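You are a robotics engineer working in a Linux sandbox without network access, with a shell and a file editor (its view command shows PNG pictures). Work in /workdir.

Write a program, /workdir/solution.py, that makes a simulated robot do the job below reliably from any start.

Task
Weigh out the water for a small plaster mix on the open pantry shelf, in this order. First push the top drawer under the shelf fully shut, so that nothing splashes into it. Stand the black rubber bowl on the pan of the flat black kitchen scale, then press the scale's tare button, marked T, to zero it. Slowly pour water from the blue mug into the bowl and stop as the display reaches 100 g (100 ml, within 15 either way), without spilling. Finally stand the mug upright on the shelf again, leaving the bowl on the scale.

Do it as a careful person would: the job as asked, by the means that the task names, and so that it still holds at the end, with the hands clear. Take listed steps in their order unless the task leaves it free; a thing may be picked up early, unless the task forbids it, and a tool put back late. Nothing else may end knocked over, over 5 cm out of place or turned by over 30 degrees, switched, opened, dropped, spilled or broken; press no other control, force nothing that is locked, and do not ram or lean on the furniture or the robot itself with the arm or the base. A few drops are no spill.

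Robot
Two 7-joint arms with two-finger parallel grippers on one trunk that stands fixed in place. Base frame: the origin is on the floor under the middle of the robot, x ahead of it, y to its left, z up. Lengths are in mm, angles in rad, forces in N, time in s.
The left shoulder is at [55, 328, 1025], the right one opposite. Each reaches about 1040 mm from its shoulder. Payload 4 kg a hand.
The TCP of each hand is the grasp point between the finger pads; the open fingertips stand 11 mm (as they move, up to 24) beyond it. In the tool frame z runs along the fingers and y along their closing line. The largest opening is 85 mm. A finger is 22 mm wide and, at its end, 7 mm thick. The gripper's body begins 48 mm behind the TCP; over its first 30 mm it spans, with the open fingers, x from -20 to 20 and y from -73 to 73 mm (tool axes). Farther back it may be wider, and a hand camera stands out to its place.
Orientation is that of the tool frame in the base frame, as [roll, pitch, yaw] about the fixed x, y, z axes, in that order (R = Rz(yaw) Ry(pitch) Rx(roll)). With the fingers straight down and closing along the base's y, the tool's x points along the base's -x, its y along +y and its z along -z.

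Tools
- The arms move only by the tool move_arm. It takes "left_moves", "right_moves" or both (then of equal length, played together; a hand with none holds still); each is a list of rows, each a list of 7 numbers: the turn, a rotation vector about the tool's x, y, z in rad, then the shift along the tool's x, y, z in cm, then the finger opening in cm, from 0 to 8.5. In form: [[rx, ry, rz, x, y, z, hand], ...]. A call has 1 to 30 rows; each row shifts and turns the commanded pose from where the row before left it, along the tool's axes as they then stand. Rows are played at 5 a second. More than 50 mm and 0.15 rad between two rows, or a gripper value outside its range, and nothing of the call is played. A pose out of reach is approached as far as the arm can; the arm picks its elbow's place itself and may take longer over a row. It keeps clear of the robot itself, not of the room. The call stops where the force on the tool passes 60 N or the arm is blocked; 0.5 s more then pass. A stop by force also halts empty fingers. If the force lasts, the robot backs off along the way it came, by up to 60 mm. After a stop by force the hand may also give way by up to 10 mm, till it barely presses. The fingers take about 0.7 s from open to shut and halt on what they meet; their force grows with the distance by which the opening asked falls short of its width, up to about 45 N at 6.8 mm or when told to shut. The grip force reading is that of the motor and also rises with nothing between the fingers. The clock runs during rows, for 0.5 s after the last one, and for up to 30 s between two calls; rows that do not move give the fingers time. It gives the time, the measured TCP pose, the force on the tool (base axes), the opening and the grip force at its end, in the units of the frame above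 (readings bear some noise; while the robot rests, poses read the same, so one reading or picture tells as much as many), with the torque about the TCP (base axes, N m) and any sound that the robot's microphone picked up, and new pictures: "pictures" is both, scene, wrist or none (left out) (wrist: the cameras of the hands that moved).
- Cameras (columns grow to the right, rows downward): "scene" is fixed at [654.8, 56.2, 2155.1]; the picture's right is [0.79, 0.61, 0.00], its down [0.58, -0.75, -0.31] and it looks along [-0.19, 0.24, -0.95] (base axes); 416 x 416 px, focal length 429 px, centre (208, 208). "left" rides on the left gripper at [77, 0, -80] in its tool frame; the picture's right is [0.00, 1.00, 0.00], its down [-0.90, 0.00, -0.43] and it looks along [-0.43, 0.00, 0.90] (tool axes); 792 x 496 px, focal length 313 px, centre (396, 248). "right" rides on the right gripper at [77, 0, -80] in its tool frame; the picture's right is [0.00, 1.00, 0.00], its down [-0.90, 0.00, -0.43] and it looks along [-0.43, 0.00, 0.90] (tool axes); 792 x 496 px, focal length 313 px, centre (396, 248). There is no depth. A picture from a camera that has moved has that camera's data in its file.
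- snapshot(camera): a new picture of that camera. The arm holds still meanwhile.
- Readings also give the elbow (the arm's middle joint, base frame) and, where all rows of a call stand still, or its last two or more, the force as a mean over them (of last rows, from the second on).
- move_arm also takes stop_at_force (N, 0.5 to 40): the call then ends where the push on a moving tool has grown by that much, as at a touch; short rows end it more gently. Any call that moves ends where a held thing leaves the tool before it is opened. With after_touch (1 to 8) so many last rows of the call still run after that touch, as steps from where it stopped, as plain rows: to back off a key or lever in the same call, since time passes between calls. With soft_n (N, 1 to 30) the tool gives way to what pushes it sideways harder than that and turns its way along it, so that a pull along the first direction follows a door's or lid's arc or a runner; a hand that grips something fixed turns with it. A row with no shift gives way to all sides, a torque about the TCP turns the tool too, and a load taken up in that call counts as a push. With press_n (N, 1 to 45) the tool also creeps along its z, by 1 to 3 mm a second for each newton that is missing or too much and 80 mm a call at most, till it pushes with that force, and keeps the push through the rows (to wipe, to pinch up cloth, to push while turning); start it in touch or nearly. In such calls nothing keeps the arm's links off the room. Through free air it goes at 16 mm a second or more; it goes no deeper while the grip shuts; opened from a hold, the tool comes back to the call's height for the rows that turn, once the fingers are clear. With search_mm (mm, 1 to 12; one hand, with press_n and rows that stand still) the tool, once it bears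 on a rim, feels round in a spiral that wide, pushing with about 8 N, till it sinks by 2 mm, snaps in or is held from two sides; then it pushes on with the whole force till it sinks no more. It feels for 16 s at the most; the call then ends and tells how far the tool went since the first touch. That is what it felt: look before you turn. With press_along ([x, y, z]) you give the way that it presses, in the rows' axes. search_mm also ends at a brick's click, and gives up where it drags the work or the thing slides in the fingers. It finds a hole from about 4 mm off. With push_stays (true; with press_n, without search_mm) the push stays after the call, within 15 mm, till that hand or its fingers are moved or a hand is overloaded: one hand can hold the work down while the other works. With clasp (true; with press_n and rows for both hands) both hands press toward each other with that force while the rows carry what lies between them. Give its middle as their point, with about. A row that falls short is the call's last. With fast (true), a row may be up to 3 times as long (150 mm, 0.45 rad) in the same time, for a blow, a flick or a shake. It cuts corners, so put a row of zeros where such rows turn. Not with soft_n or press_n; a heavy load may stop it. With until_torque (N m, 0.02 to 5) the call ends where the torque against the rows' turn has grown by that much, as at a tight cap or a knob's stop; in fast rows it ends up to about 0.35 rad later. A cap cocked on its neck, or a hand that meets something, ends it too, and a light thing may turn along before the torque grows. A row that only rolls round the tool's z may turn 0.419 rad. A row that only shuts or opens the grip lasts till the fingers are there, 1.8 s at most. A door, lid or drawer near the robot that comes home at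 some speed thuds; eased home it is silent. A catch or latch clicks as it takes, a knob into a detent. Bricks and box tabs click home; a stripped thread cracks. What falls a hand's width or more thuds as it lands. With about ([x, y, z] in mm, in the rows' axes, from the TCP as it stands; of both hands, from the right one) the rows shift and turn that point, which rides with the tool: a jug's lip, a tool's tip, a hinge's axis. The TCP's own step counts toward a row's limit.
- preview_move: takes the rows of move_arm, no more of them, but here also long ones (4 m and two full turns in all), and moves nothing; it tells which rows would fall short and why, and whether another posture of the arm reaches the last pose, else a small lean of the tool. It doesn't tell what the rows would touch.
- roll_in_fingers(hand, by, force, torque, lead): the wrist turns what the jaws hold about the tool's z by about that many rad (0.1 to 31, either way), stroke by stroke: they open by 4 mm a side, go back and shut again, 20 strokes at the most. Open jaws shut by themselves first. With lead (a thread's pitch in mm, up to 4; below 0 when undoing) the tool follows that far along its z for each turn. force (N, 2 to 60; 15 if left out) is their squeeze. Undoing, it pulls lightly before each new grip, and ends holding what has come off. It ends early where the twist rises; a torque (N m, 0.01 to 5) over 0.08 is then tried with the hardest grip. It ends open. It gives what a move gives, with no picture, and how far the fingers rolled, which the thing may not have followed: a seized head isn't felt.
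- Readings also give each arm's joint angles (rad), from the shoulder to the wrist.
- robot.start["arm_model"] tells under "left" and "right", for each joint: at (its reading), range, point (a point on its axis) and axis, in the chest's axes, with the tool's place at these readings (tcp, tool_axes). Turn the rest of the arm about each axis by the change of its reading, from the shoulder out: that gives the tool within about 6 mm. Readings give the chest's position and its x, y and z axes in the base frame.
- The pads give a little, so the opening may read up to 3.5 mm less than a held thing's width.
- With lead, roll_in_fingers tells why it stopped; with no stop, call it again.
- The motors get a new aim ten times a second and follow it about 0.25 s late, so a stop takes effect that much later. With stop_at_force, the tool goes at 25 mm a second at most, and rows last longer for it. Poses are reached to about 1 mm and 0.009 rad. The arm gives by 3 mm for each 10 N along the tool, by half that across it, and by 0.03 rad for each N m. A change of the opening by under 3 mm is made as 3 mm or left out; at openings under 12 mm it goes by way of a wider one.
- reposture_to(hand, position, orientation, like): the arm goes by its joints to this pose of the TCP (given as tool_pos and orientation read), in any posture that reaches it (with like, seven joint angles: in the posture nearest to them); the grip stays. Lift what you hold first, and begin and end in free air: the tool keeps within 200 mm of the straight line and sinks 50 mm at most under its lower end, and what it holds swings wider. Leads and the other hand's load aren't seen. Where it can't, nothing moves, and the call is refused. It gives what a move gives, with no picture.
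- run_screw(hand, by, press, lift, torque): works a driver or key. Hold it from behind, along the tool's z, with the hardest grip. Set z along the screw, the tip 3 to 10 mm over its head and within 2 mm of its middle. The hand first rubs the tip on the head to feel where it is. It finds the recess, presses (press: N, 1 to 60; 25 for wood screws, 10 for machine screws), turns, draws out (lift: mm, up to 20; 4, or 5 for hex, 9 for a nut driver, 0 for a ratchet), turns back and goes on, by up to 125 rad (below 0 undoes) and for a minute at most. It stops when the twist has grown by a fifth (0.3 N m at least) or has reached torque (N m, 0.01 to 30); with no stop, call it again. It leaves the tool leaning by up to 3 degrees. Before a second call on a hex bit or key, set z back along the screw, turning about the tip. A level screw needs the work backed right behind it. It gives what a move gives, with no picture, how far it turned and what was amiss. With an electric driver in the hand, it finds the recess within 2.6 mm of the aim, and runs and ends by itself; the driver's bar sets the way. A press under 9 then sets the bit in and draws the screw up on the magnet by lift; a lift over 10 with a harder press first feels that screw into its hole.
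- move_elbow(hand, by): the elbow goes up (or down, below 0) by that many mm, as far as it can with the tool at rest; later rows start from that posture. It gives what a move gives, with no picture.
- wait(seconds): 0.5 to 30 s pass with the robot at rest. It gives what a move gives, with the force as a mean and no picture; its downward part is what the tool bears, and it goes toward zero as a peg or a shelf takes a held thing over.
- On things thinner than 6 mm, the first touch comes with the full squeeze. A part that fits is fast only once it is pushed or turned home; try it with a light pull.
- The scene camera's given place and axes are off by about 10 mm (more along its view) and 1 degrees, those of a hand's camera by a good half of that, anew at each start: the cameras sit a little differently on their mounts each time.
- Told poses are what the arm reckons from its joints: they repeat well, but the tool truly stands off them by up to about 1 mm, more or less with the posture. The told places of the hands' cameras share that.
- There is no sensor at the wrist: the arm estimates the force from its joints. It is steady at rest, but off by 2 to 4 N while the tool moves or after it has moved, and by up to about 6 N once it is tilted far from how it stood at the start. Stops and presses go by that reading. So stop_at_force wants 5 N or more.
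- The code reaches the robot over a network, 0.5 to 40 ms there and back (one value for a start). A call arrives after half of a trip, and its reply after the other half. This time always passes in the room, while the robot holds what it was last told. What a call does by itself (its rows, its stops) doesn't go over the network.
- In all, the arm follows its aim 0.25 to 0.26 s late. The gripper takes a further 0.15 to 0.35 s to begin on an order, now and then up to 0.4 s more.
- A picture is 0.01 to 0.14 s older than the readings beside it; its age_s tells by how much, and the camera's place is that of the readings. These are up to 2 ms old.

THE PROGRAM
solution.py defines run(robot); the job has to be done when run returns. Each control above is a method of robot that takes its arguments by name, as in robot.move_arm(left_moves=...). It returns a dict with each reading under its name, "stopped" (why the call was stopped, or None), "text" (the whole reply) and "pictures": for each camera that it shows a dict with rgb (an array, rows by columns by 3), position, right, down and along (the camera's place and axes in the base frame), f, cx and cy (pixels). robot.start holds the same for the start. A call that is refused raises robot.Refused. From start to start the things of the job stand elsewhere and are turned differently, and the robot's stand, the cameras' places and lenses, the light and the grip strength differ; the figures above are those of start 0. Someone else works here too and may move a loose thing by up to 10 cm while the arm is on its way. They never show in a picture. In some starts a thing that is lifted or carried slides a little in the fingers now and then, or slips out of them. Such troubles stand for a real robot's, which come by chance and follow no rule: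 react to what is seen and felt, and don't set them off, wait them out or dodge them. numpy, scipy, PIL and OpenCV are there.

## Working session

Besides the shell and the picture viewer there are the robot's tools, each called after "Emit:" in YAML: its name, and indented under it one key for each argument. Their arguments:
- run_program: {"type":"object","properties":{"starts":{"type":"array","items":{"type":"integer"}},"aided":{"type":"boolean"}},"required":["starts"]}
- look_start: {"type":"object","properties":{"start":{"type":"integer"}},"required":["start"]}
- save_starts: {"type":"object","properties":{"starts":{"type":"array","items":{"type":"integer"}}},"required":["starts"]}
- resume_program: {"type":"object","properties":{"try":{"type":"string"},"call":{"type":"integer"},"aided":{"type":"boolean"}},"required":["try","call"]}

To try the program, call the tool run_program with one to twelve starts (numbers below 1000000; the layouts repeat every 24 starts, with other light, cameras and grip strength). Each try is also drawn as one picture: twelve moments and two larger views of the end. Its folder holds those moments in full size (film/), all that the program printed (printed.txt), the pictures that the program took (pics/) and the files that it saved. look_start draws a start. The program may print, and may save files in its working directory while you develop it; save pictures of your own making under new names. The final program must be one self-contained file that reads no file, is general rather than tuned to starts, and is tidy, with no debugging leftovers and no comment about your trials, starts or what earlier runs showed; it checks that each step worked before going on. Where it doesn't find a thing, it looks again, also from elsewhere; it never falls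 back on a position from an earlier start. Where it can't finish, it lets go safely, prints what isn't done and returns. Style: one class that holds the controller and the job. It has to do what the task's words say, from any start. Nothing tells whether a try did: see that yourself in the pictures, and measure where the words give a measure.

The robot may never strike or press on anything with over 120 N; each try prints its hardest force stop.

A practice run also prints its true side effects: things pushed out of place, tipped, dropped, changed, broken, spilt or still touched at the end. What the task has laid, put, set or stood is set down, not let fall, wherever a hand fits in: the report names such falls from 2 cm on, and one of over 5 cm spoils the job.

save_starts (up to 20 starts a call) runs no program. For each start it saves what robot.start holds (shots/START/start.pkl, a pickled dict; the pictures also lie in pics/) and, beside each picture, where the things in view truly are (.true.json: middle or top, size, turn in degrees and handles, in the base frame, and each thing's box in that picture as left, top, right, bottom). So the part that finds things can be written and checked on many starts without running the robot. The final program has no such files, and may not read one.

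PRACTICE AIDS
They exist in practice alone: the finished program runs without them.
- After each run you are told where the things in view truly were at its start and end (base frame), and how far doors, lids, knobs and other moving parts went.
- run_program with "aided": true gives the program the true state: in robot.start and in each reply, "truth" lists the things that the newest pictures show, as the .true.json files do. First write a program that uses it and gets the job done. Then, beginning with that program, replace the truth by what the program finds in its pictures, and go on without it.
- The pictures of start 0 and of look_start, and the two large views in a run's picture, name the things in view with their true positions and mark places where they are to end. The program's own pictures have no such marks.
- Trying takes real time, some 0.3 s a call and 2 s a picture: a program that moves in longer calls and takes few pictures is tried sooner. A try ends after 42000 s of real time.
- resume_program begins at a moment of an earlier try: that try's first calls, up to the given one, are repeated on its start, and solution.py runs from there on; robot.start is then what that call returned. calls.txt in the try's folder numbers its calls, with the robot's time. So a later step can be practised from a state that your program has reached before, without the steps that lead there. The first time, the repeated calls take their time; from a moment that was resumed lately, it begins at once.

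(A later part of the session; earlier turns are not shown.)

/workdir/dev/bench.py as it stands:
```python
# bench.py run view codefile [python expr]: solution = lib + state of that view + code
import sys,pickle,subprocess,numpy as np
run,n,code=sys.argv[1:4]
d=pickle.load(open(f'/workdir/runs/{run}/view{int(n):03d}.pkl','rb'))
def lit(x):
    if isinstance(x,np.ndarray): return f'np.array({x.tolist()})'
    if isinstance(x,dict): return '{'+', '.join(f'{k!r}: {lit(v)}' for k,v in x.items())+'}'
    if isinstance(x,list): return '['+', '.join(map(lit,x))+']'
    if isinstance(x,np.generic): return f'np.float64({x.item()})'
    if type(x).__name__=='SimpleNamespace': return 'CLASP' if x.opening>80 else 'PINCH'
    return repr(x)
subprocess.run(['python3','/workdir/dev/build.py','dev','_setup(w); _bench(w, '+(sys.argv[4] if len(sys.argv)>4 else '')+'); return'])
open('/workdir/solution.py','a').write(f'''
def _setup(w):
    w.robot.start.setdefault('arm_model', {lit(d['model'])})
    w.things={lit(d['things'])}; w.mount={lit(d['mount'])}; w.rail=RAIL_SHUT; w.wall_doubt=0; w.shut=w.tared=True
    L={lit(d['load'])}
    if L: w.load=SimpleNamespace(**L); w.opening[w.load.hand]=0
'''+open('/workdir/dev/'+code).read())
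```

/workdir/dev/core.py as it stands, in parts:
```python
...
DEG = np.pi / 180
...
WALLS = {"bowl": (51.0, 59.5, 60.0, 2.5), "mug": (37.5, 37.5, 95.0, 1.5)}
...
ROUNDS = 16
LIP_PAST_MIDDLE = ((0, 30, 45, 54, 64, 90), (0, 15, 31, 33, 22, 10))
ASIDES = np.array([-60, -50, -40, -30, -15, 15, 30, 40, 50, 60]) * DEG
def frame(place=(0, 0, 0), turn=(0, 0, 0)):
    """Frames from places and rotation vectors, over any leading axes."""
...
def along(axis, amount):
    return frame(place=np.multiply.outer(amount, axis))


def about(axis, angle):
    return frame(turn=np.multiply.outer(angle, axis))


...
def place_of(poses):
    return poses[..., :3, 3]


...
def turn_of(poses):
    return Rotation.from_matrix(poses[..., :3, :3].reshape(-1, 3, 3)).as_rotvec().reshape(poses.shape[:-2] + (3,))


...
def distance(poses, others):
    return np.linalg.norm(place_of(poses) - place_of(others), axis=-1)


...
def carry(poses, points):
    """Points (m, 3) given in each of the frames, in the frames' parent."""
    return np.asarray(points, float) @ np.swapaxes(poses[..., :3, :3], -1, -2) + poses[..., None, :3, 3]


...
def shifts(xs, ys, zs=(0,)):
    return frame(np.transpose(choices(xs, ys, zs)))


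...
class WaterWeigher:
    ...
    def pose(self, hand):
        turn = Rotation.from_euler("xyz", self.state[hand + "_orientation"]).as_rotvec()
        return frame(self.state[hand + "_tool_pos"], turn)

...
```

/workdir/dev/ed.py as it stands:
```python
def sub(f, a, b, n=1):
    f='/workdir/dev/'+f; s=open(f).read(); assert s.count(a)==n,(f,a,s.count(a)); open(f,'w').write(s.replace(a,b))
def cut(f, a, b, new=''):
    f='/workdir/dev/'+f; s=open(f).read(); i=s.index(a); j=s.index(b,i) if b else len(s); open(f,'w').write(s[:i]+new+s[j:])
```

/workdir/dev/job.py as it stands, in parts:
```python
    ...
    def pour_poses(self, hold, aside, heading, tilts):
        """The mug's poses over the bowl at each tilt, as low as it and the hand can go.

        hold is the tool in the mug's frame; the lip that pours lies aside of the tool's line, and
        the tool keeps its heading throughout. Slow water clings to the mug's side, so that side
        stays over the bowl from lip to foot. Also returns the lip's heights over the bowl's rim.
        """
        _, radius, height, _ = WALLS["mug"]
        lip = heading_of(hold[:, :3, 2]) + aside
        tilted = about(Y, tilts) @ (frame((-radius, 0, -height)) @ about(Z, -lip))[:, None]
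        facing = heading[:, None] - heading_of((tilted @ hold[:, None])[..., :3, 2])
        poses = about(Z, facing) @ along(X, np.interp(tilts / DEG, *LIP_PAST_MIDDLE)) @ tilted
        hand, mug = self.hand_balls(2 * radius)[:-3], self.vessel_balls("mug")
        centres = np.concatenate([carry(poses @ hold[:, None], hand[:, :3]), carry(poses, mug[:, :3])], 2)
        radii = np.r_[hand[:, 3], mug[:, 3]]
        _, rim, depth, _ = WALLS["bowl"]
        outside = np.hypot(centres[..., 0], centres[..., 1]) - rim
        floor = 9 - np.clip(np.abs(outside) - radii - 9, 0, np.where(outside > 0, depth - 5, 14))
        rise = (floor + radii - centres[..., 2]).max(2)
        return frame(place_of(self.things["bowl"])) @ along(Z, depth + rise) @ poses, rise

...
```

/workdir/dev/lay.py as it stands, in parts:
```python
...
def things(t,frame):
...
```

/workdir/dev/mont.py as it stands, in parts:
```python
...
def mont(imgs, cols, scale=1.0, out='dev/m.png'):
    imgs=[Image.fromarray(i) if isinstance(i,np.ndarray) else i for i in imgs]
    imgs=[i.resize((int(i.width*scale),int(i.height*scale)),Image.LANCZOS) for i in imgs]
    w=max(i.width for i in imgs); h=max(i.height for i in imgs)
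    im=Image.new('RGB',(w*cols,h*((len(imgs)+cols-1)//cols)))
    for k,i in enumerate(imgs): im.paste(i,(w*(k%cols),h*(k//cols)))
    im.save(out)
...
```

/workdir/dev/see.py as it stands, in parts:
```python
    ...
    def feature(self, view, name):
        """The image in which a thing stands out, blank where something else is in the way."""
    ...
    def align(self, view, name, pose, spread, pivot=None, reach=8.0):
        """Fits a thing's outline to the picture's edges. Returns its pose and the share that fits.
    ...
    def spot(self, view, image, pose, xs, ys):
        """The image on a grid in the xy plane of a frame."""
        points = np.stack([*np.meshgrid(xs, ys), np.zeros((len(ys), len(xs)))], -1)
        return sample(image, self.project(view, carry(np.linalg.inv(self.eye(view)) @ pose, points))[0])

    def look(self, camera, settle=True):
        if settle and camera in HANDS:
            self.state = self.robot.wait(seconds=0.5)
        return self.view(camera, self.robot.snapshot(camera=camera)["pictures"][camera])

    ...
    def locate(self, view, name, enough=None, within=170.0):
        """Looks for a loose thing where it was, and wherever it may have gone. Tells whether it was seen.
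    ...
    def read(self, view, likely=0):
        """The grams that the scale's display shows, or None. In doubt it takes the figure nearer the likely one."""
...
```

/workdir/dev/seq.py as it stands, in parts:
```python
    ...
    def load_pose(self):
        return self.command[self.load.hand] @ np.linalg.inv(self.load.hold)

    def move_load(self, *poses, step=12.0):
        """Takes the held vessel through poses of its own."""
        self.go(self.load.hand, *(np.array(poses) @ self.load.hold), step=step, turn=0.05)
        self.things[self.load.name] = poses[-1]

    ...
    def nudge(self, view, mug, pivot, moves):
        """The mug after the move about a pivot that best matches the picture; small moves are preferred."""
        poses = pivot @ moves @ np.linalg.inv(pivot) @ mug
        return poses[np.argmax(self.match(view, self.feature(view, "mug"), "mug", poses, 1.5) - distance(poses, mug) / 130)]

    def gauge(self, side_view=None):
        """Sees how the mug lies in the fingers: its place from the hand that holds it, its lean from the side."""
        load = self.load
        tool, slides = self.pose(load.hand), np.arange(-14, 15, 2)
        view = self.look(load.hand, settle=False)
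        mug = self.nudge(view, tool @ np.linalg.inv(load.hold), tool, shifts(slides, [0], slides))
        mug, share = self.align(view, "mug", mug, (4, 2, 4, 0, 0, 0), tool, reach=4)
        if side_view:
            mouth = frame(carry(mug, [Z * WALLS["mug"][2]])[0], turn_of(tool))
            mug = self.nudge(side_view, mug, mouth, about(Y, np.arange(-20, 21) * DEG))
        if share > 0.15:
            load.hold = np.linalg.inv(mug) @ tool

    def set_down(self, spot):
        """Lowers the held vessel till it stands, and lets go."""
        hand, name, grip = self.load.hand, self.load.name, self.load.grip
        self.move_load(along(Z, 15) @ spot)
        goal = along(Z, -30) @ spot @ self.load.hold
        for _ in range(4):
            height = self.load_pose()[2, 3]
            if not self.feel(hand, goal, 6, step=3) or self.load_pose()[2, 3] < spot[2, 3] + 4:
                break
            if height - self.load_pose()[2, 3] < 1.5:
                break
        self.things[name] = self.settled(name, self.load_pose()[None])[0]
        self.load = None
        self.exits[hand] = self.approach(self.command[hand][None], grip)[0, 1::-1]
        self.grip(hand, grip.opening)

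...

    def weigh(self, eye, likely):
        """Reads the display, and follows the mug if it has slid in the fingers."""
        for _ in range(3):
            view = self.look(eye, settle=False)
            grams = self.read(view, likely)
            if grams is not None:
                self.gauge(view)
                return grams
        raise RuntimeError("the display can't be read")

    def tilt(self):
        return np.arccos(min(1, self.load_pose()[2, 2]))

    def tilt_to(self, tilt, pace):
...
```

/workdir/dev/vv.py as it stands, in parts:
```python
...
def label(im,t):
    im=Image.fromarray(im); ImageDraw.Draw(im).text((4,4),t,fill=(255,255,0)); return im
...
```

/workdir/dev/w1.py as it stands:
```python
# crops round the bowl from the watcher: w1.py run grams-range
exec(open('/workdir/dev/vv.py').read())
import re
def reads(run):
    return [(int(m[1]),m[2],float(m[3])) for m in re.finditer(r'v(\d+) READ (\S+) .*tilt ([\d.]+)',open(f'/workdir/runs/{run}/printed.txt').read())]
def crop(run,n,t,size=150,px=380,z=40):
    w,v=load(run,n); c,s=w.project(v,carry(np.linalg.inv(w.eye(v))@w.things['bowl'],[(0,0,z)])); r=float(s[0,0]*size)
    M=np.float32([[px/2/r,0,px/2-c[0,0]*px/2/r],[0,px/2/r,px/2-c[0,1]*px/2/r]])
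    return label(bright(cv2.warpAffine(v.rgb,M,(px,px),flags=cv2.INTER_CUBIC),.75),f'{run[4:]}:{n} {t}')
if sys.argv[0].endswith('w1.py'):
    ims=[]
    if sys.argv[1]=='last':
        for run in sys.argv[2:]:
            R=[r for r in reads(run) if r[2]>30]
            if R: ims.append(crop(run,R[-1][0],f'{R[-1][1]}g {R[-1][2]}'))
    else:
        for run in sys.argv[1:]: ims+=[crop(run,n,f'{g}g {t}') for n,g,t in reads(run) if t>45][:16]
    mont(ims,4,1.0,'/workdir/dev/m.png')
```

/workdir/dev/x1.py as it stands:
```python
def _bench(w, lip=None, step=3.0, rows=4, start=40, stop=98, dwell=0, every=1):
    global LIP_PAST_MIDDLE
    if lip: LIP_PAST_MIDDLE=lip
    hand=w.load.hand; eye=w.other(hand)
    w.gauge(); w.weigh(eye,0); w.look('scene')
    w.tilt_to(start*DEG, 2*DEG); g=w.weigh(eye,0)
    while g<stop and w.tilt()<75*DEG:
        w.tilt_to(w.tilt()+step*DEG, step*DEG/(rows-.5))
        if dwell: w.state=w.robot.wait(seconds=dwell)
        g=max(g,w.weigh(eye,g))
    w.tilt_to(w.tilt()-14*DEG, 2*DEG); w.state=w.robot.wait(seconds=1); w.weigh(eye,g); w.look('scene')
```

View /workdir/dev/m.png

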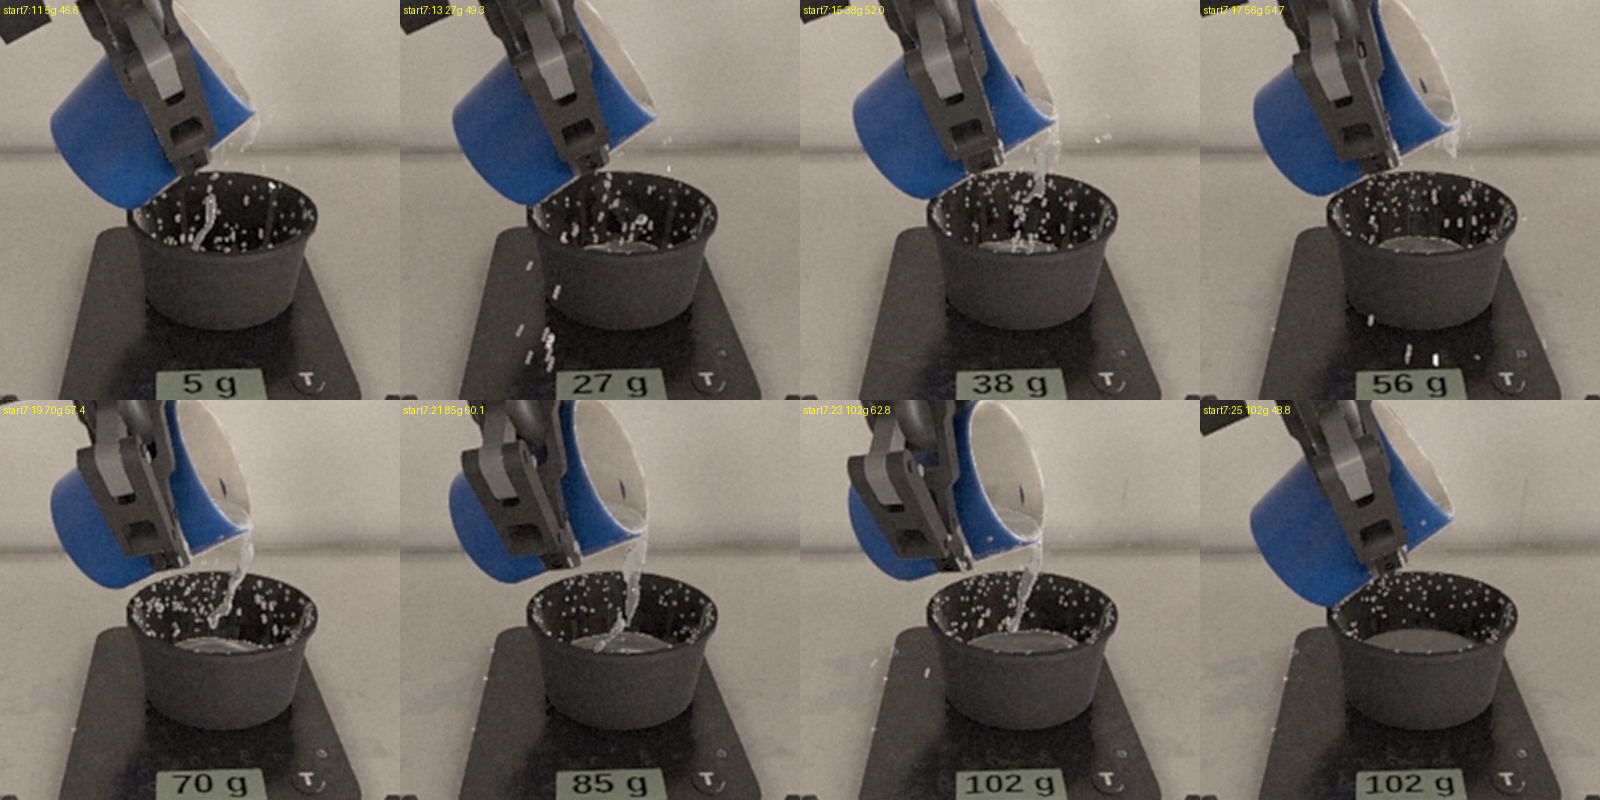

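```bash
cd /workdir; python3 - <<'EOF'
exec(open('/workdir/dev/ed.py').read())
cut('seq.py','    def gauge(self','    def set_down','''    def gauge(self, side_view=None):
        """Sees how the mug lies in the fingers: its place from the hand that holds it, its lean from the side.

        Returns how far its foot has slid.
        """
        load = self.load
        tool, slides = self.pose(load.hand), np.arange(-14, 15, 2)
        view = self.look(load.hand, settle=False)
        before = tool @ np.linalg.inv(load.hold)
        mug = self.nudge(view, before, tool, shifts(slides, [0], slides))
        mug, share = self.align(view, "mug", mug, (4, 2, 4, 0, 0, 0), tool, reach=4)
        if share < 0.15:
            mug = before
        if side_view:
            mouth = frame(carry(mug, [Z * WALLS["mug"][2]])[0], turn_of(tool))
            mug = self.nudge(side_view, mug, mouth, about(Y, np.arange(-20, 21) * DEG))
        load.hold = np.linalg.inv(mug) @ tool
        return distance(mug, before)

''')
cut('seq.py','    def weigh(self','    def tilt(self)','''    def weigh(self, eye, likely):
        """Reads the display. A mug that has slid may lean on the bowl and push it, so it is raised first."""
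        for _ in range(4):
            view = self.look(eye, settle=False)
            grams = self.read(view, likely)
            if self.gauge(view) > 5:
                self.move_load(along(Z, 14) @ self.load_pose())
                self.locate(self.look(eye, settle=False), "bowl", 0.3, 40)
            elif grams is not None:
                return grams
        raise RuntimeError("the display can't be read")

''')
sub('job.py','np.where(outside > 0, depth - 5, 14))','np.where(outside > 0, depth - 5, DIP_IN))')
sub('core.py','LIP_PAST_MIDDLE = ((0, 30, 45, 54, 64, 90), (0, 15, 31, 33, 22, 10))','DIP_IN = 30\nLIP_PAST_MIDDLE = ((0, 30, 45, 65, 90), (0, 25, 41, 41, 30))')
sub('x1.py','w.gauge(); w.weigh(eye,0)','w.weigh(eye,0)')
EOF
cat > dev/w5.py <<'EOF'
# spray marks on the shelf between first and last watcher view
exec(open('/workdir/dev/w1.py').read().split("if sys.argv[0]")[0])
ims=[]
for run in sys.argv[1:]:
    R=[r for r in reads(run) if r[2]>20]; P=[]
    for n in (R[0][0],R[-1][0]):
        w,v=load(run,n); B=frame([*place_of(w.things['scale'])[:2],1034],turn_of(w.things['bay']))
        im=w.spot(v,w.feature(v,'bay'),B,np.arange(-330,330,1.),np.arange(330,-170,-1.)); ok=cv2.erode(np.uint8(np.isfinite(im)),np.ones((15,15)))>0
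        im=cv2.GaussianBlur(np.nan_to_num(im,nan=np.nanmedian(im)),(0,0),1); P.append(np.where(ok,im-cv2.morphologyEx(im,cv2.MORPH_OPEN,np.ones((25,25))),np.nan))
    d=P[1]-P[0]; a=np.nansum(d>.035); print(run,'marks mm2',a,'of',np.isfinite(d).sum())
    ims.append(label(np.uint8(np.dstack([np.nan_to_num(np.clip(200-d*1500,0,255))]*3)),f'{run} {a}'))
mont(ims,min(3,len(ims)),.8,'/workdir/dev/m2.png')
EOF
python3 dev/bench.py 019_start7 1 x1.py "step=2.7,start=40,stop=92"
```

```text
1473 lines
```

Emit:
resume_program:
  try: "019_start7"
  call: 132
  aided: true

```text
start 7: the program ran to its end; ended at 275 s after 42 calls; force stops 0; side effects: mug tipped; mug is still touched; picture: runs/022_start7/film.png
truly, at the start (base frame, mm): top pantry drawer middle [718.0, 65.0, 805.0], slid to 100.0 (shut 0.0, open 430.0); rubber bowl middle [603.0, -293.0, 1064.0], turned -119.0 degrees; kitchen scale pan top [728.0, 46.0, 1052.0], turned -90.0 degrees; mug middle [796.0, 497.0, 1081.0], turned 32.0 degrees; pantry shelf top [796.0, 79.0, 1034.0], turned -90.0 degrees
truly, at the end (base frame, mm): top pantry drawer middle [818.0, 65.0, 805.0], slid to -0.0 (shut 0.0, open 430.0); rubber bowl middle [727.0, 32.0, 1082.0], turned -66.0 degrees; kitchen scale tare button middle [624.0, -9.0, 1053.0], slid to -0.0 (shut 0.0, open 2.0); mug middle [744.0, 46.0, 1162.0], turned -25.0 degrees; pantry shelf top [796.0, 79.0, 1034.0], turned -90.0 degrees; kitchen scale middle [710.0, 46.0, 1043.0], turned -90.0 degrees
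truly, parts that move: top pantry drawer slides from 0 (shut) to 430 (open) mm: 100 at the start, -0 to 100 on the way, -0 at the end; kitchen scale tare button slides from 0 (shut) to 2 (open) mm: -0 at the start, -0 to -0 on the way, -0 at the end
[    2|248.4]   v1 READ 193 (1.0,) tilt 12.1
[    4|248.4]   v2 gauge 0.61 [ 4.1 -1.3 -7.7] [-0.7 -1.9 -0. ] w 76.5 (array([ 1.8, -1.5,  1.7]), 11, np.float64(10.7))
[   10|249.9]   v3 right bowl True (0.58, 0.56) q0.52 [ 47.6 -72.5  18. ] err [-1.1 -0.4  0. ]
[   12|249.9]   v4 READ 0 (1.0,) tilt 10.7
[   14|249.9]   v5 gauge 0.72 [-1.   0.1  0. ] [-0. -0. -0.] w 76.5 (array([ 0.9, -1.6,  2.3]), 11, np.float64(10.7))
[  156|254.4]   v7 READ 0 (1.0,) tilt 40.0
[  168|254.4]   v8 gauge 0.64 [ 2.  -0.8  0. ] [-0.3 -0.9 -0. ] w 76.5 (array([ 1. , -2. ,  0.9]), 40, np.float64(38.9))
[  242|256.1]   v9 READ 0 (1.0,) tilt 41.9
[  254|256.1]   v10 gauge 0.61 [-0.5 -0.2 -0.6] [ 0. -0. -0.] w 76.5 (array([ 0.9, -1.9,  0.8]), 43, np.float64(41.8))
[  327|257.7]   v11 READ 0 (1.0,) tilt 44.6
[  341|257.7]   v12 gauge 0.69 [1.6 0.3 1. ] [-0.3 -0.9 -0. ] w 76.5 (array([ 1.6, -2.8,  0.3]), 46, np.float64(43.7))
[  434|259.3]   v13 READ 7 (1.0,) tilt 46.6
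[  450|259.3]   v14 gauge 0.67 [-0.1 -0.2 -0.6] [-0. -0. -0.] w 76.5 (array([ 0.7, -2.6,  0.9]), 49, np.float64(46.4))
[  584|260.9]   v15 READ 24 (0.98,) tilt 49.3
[  601|260.9]   v16 gauge 0.56 [-0.1  0.2  0.3] [ 0. -0.  0.] w 76.5 (array([ 0.8, -1.7, -0.5]), 51, np.float64(49.2))
[  728|262.6]   v17 READ 37 (1.0,) tilt 52.0
[  745|262.6]   v18 gauge 0.64 [ 0.1  0.1 -0.3] [ 0.  0. -0.] w 76.5 (array([ 0.7, -2.1,  0.1]), 54, np.float64(51.6))
[  875|264.1]   v19 READ 53 (0.99,) tilt 54.7
[  895|264.1]   v20 gauge 0.69 [-0.1 -0.3  0. ] [-0.  0. -0.] w 76.5 (array([ 0.1, -2.1,  0.2]), 57, np.float64(54.4))
[ 1039|265.8]   v21 READ 69 (0.99,) tilt 57.4
[ 1062|265.8]   v22 gauge 0.64 [ 0.1  0.1 -0.1] [ 0. -0.  0.] w 76.5 (array([-0. , -1.8, -0.4]), 60, np.float64(57.3))
[ 1198|267.4]   v23 READ 86 (1.0,) tilt 60.1
[ 1220|267.4]   v24 gauge 0.61 [-0.2  0.   0.2] [-0. -0.  0.] w 76.5 (array([-0.3, -1.9, -0.4]), 62, np.float64(59.7))
[ 1355|269.0]   v25 READ 100 (1.0,) tilt 62.8
[ 1375|269.0]   v26 gauge 0.67 [ 0.3 -0.1  0.1] [0. 0. 0.] w 76.5 (array([ 0.2, -1.3, -0.8]), 65, np.float64(62.6))
[ 1637|274.8]   v27 READ 100 (1.0,) tilt 48.8
[ 1640|274.8]   v28 gauge 0.67 [-0.   0.2 -0.2] [-0. -0.  0.] w 76.5 (array([ 0.9, -2. ,  0.2]), 51, np.float64(48.9))
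```

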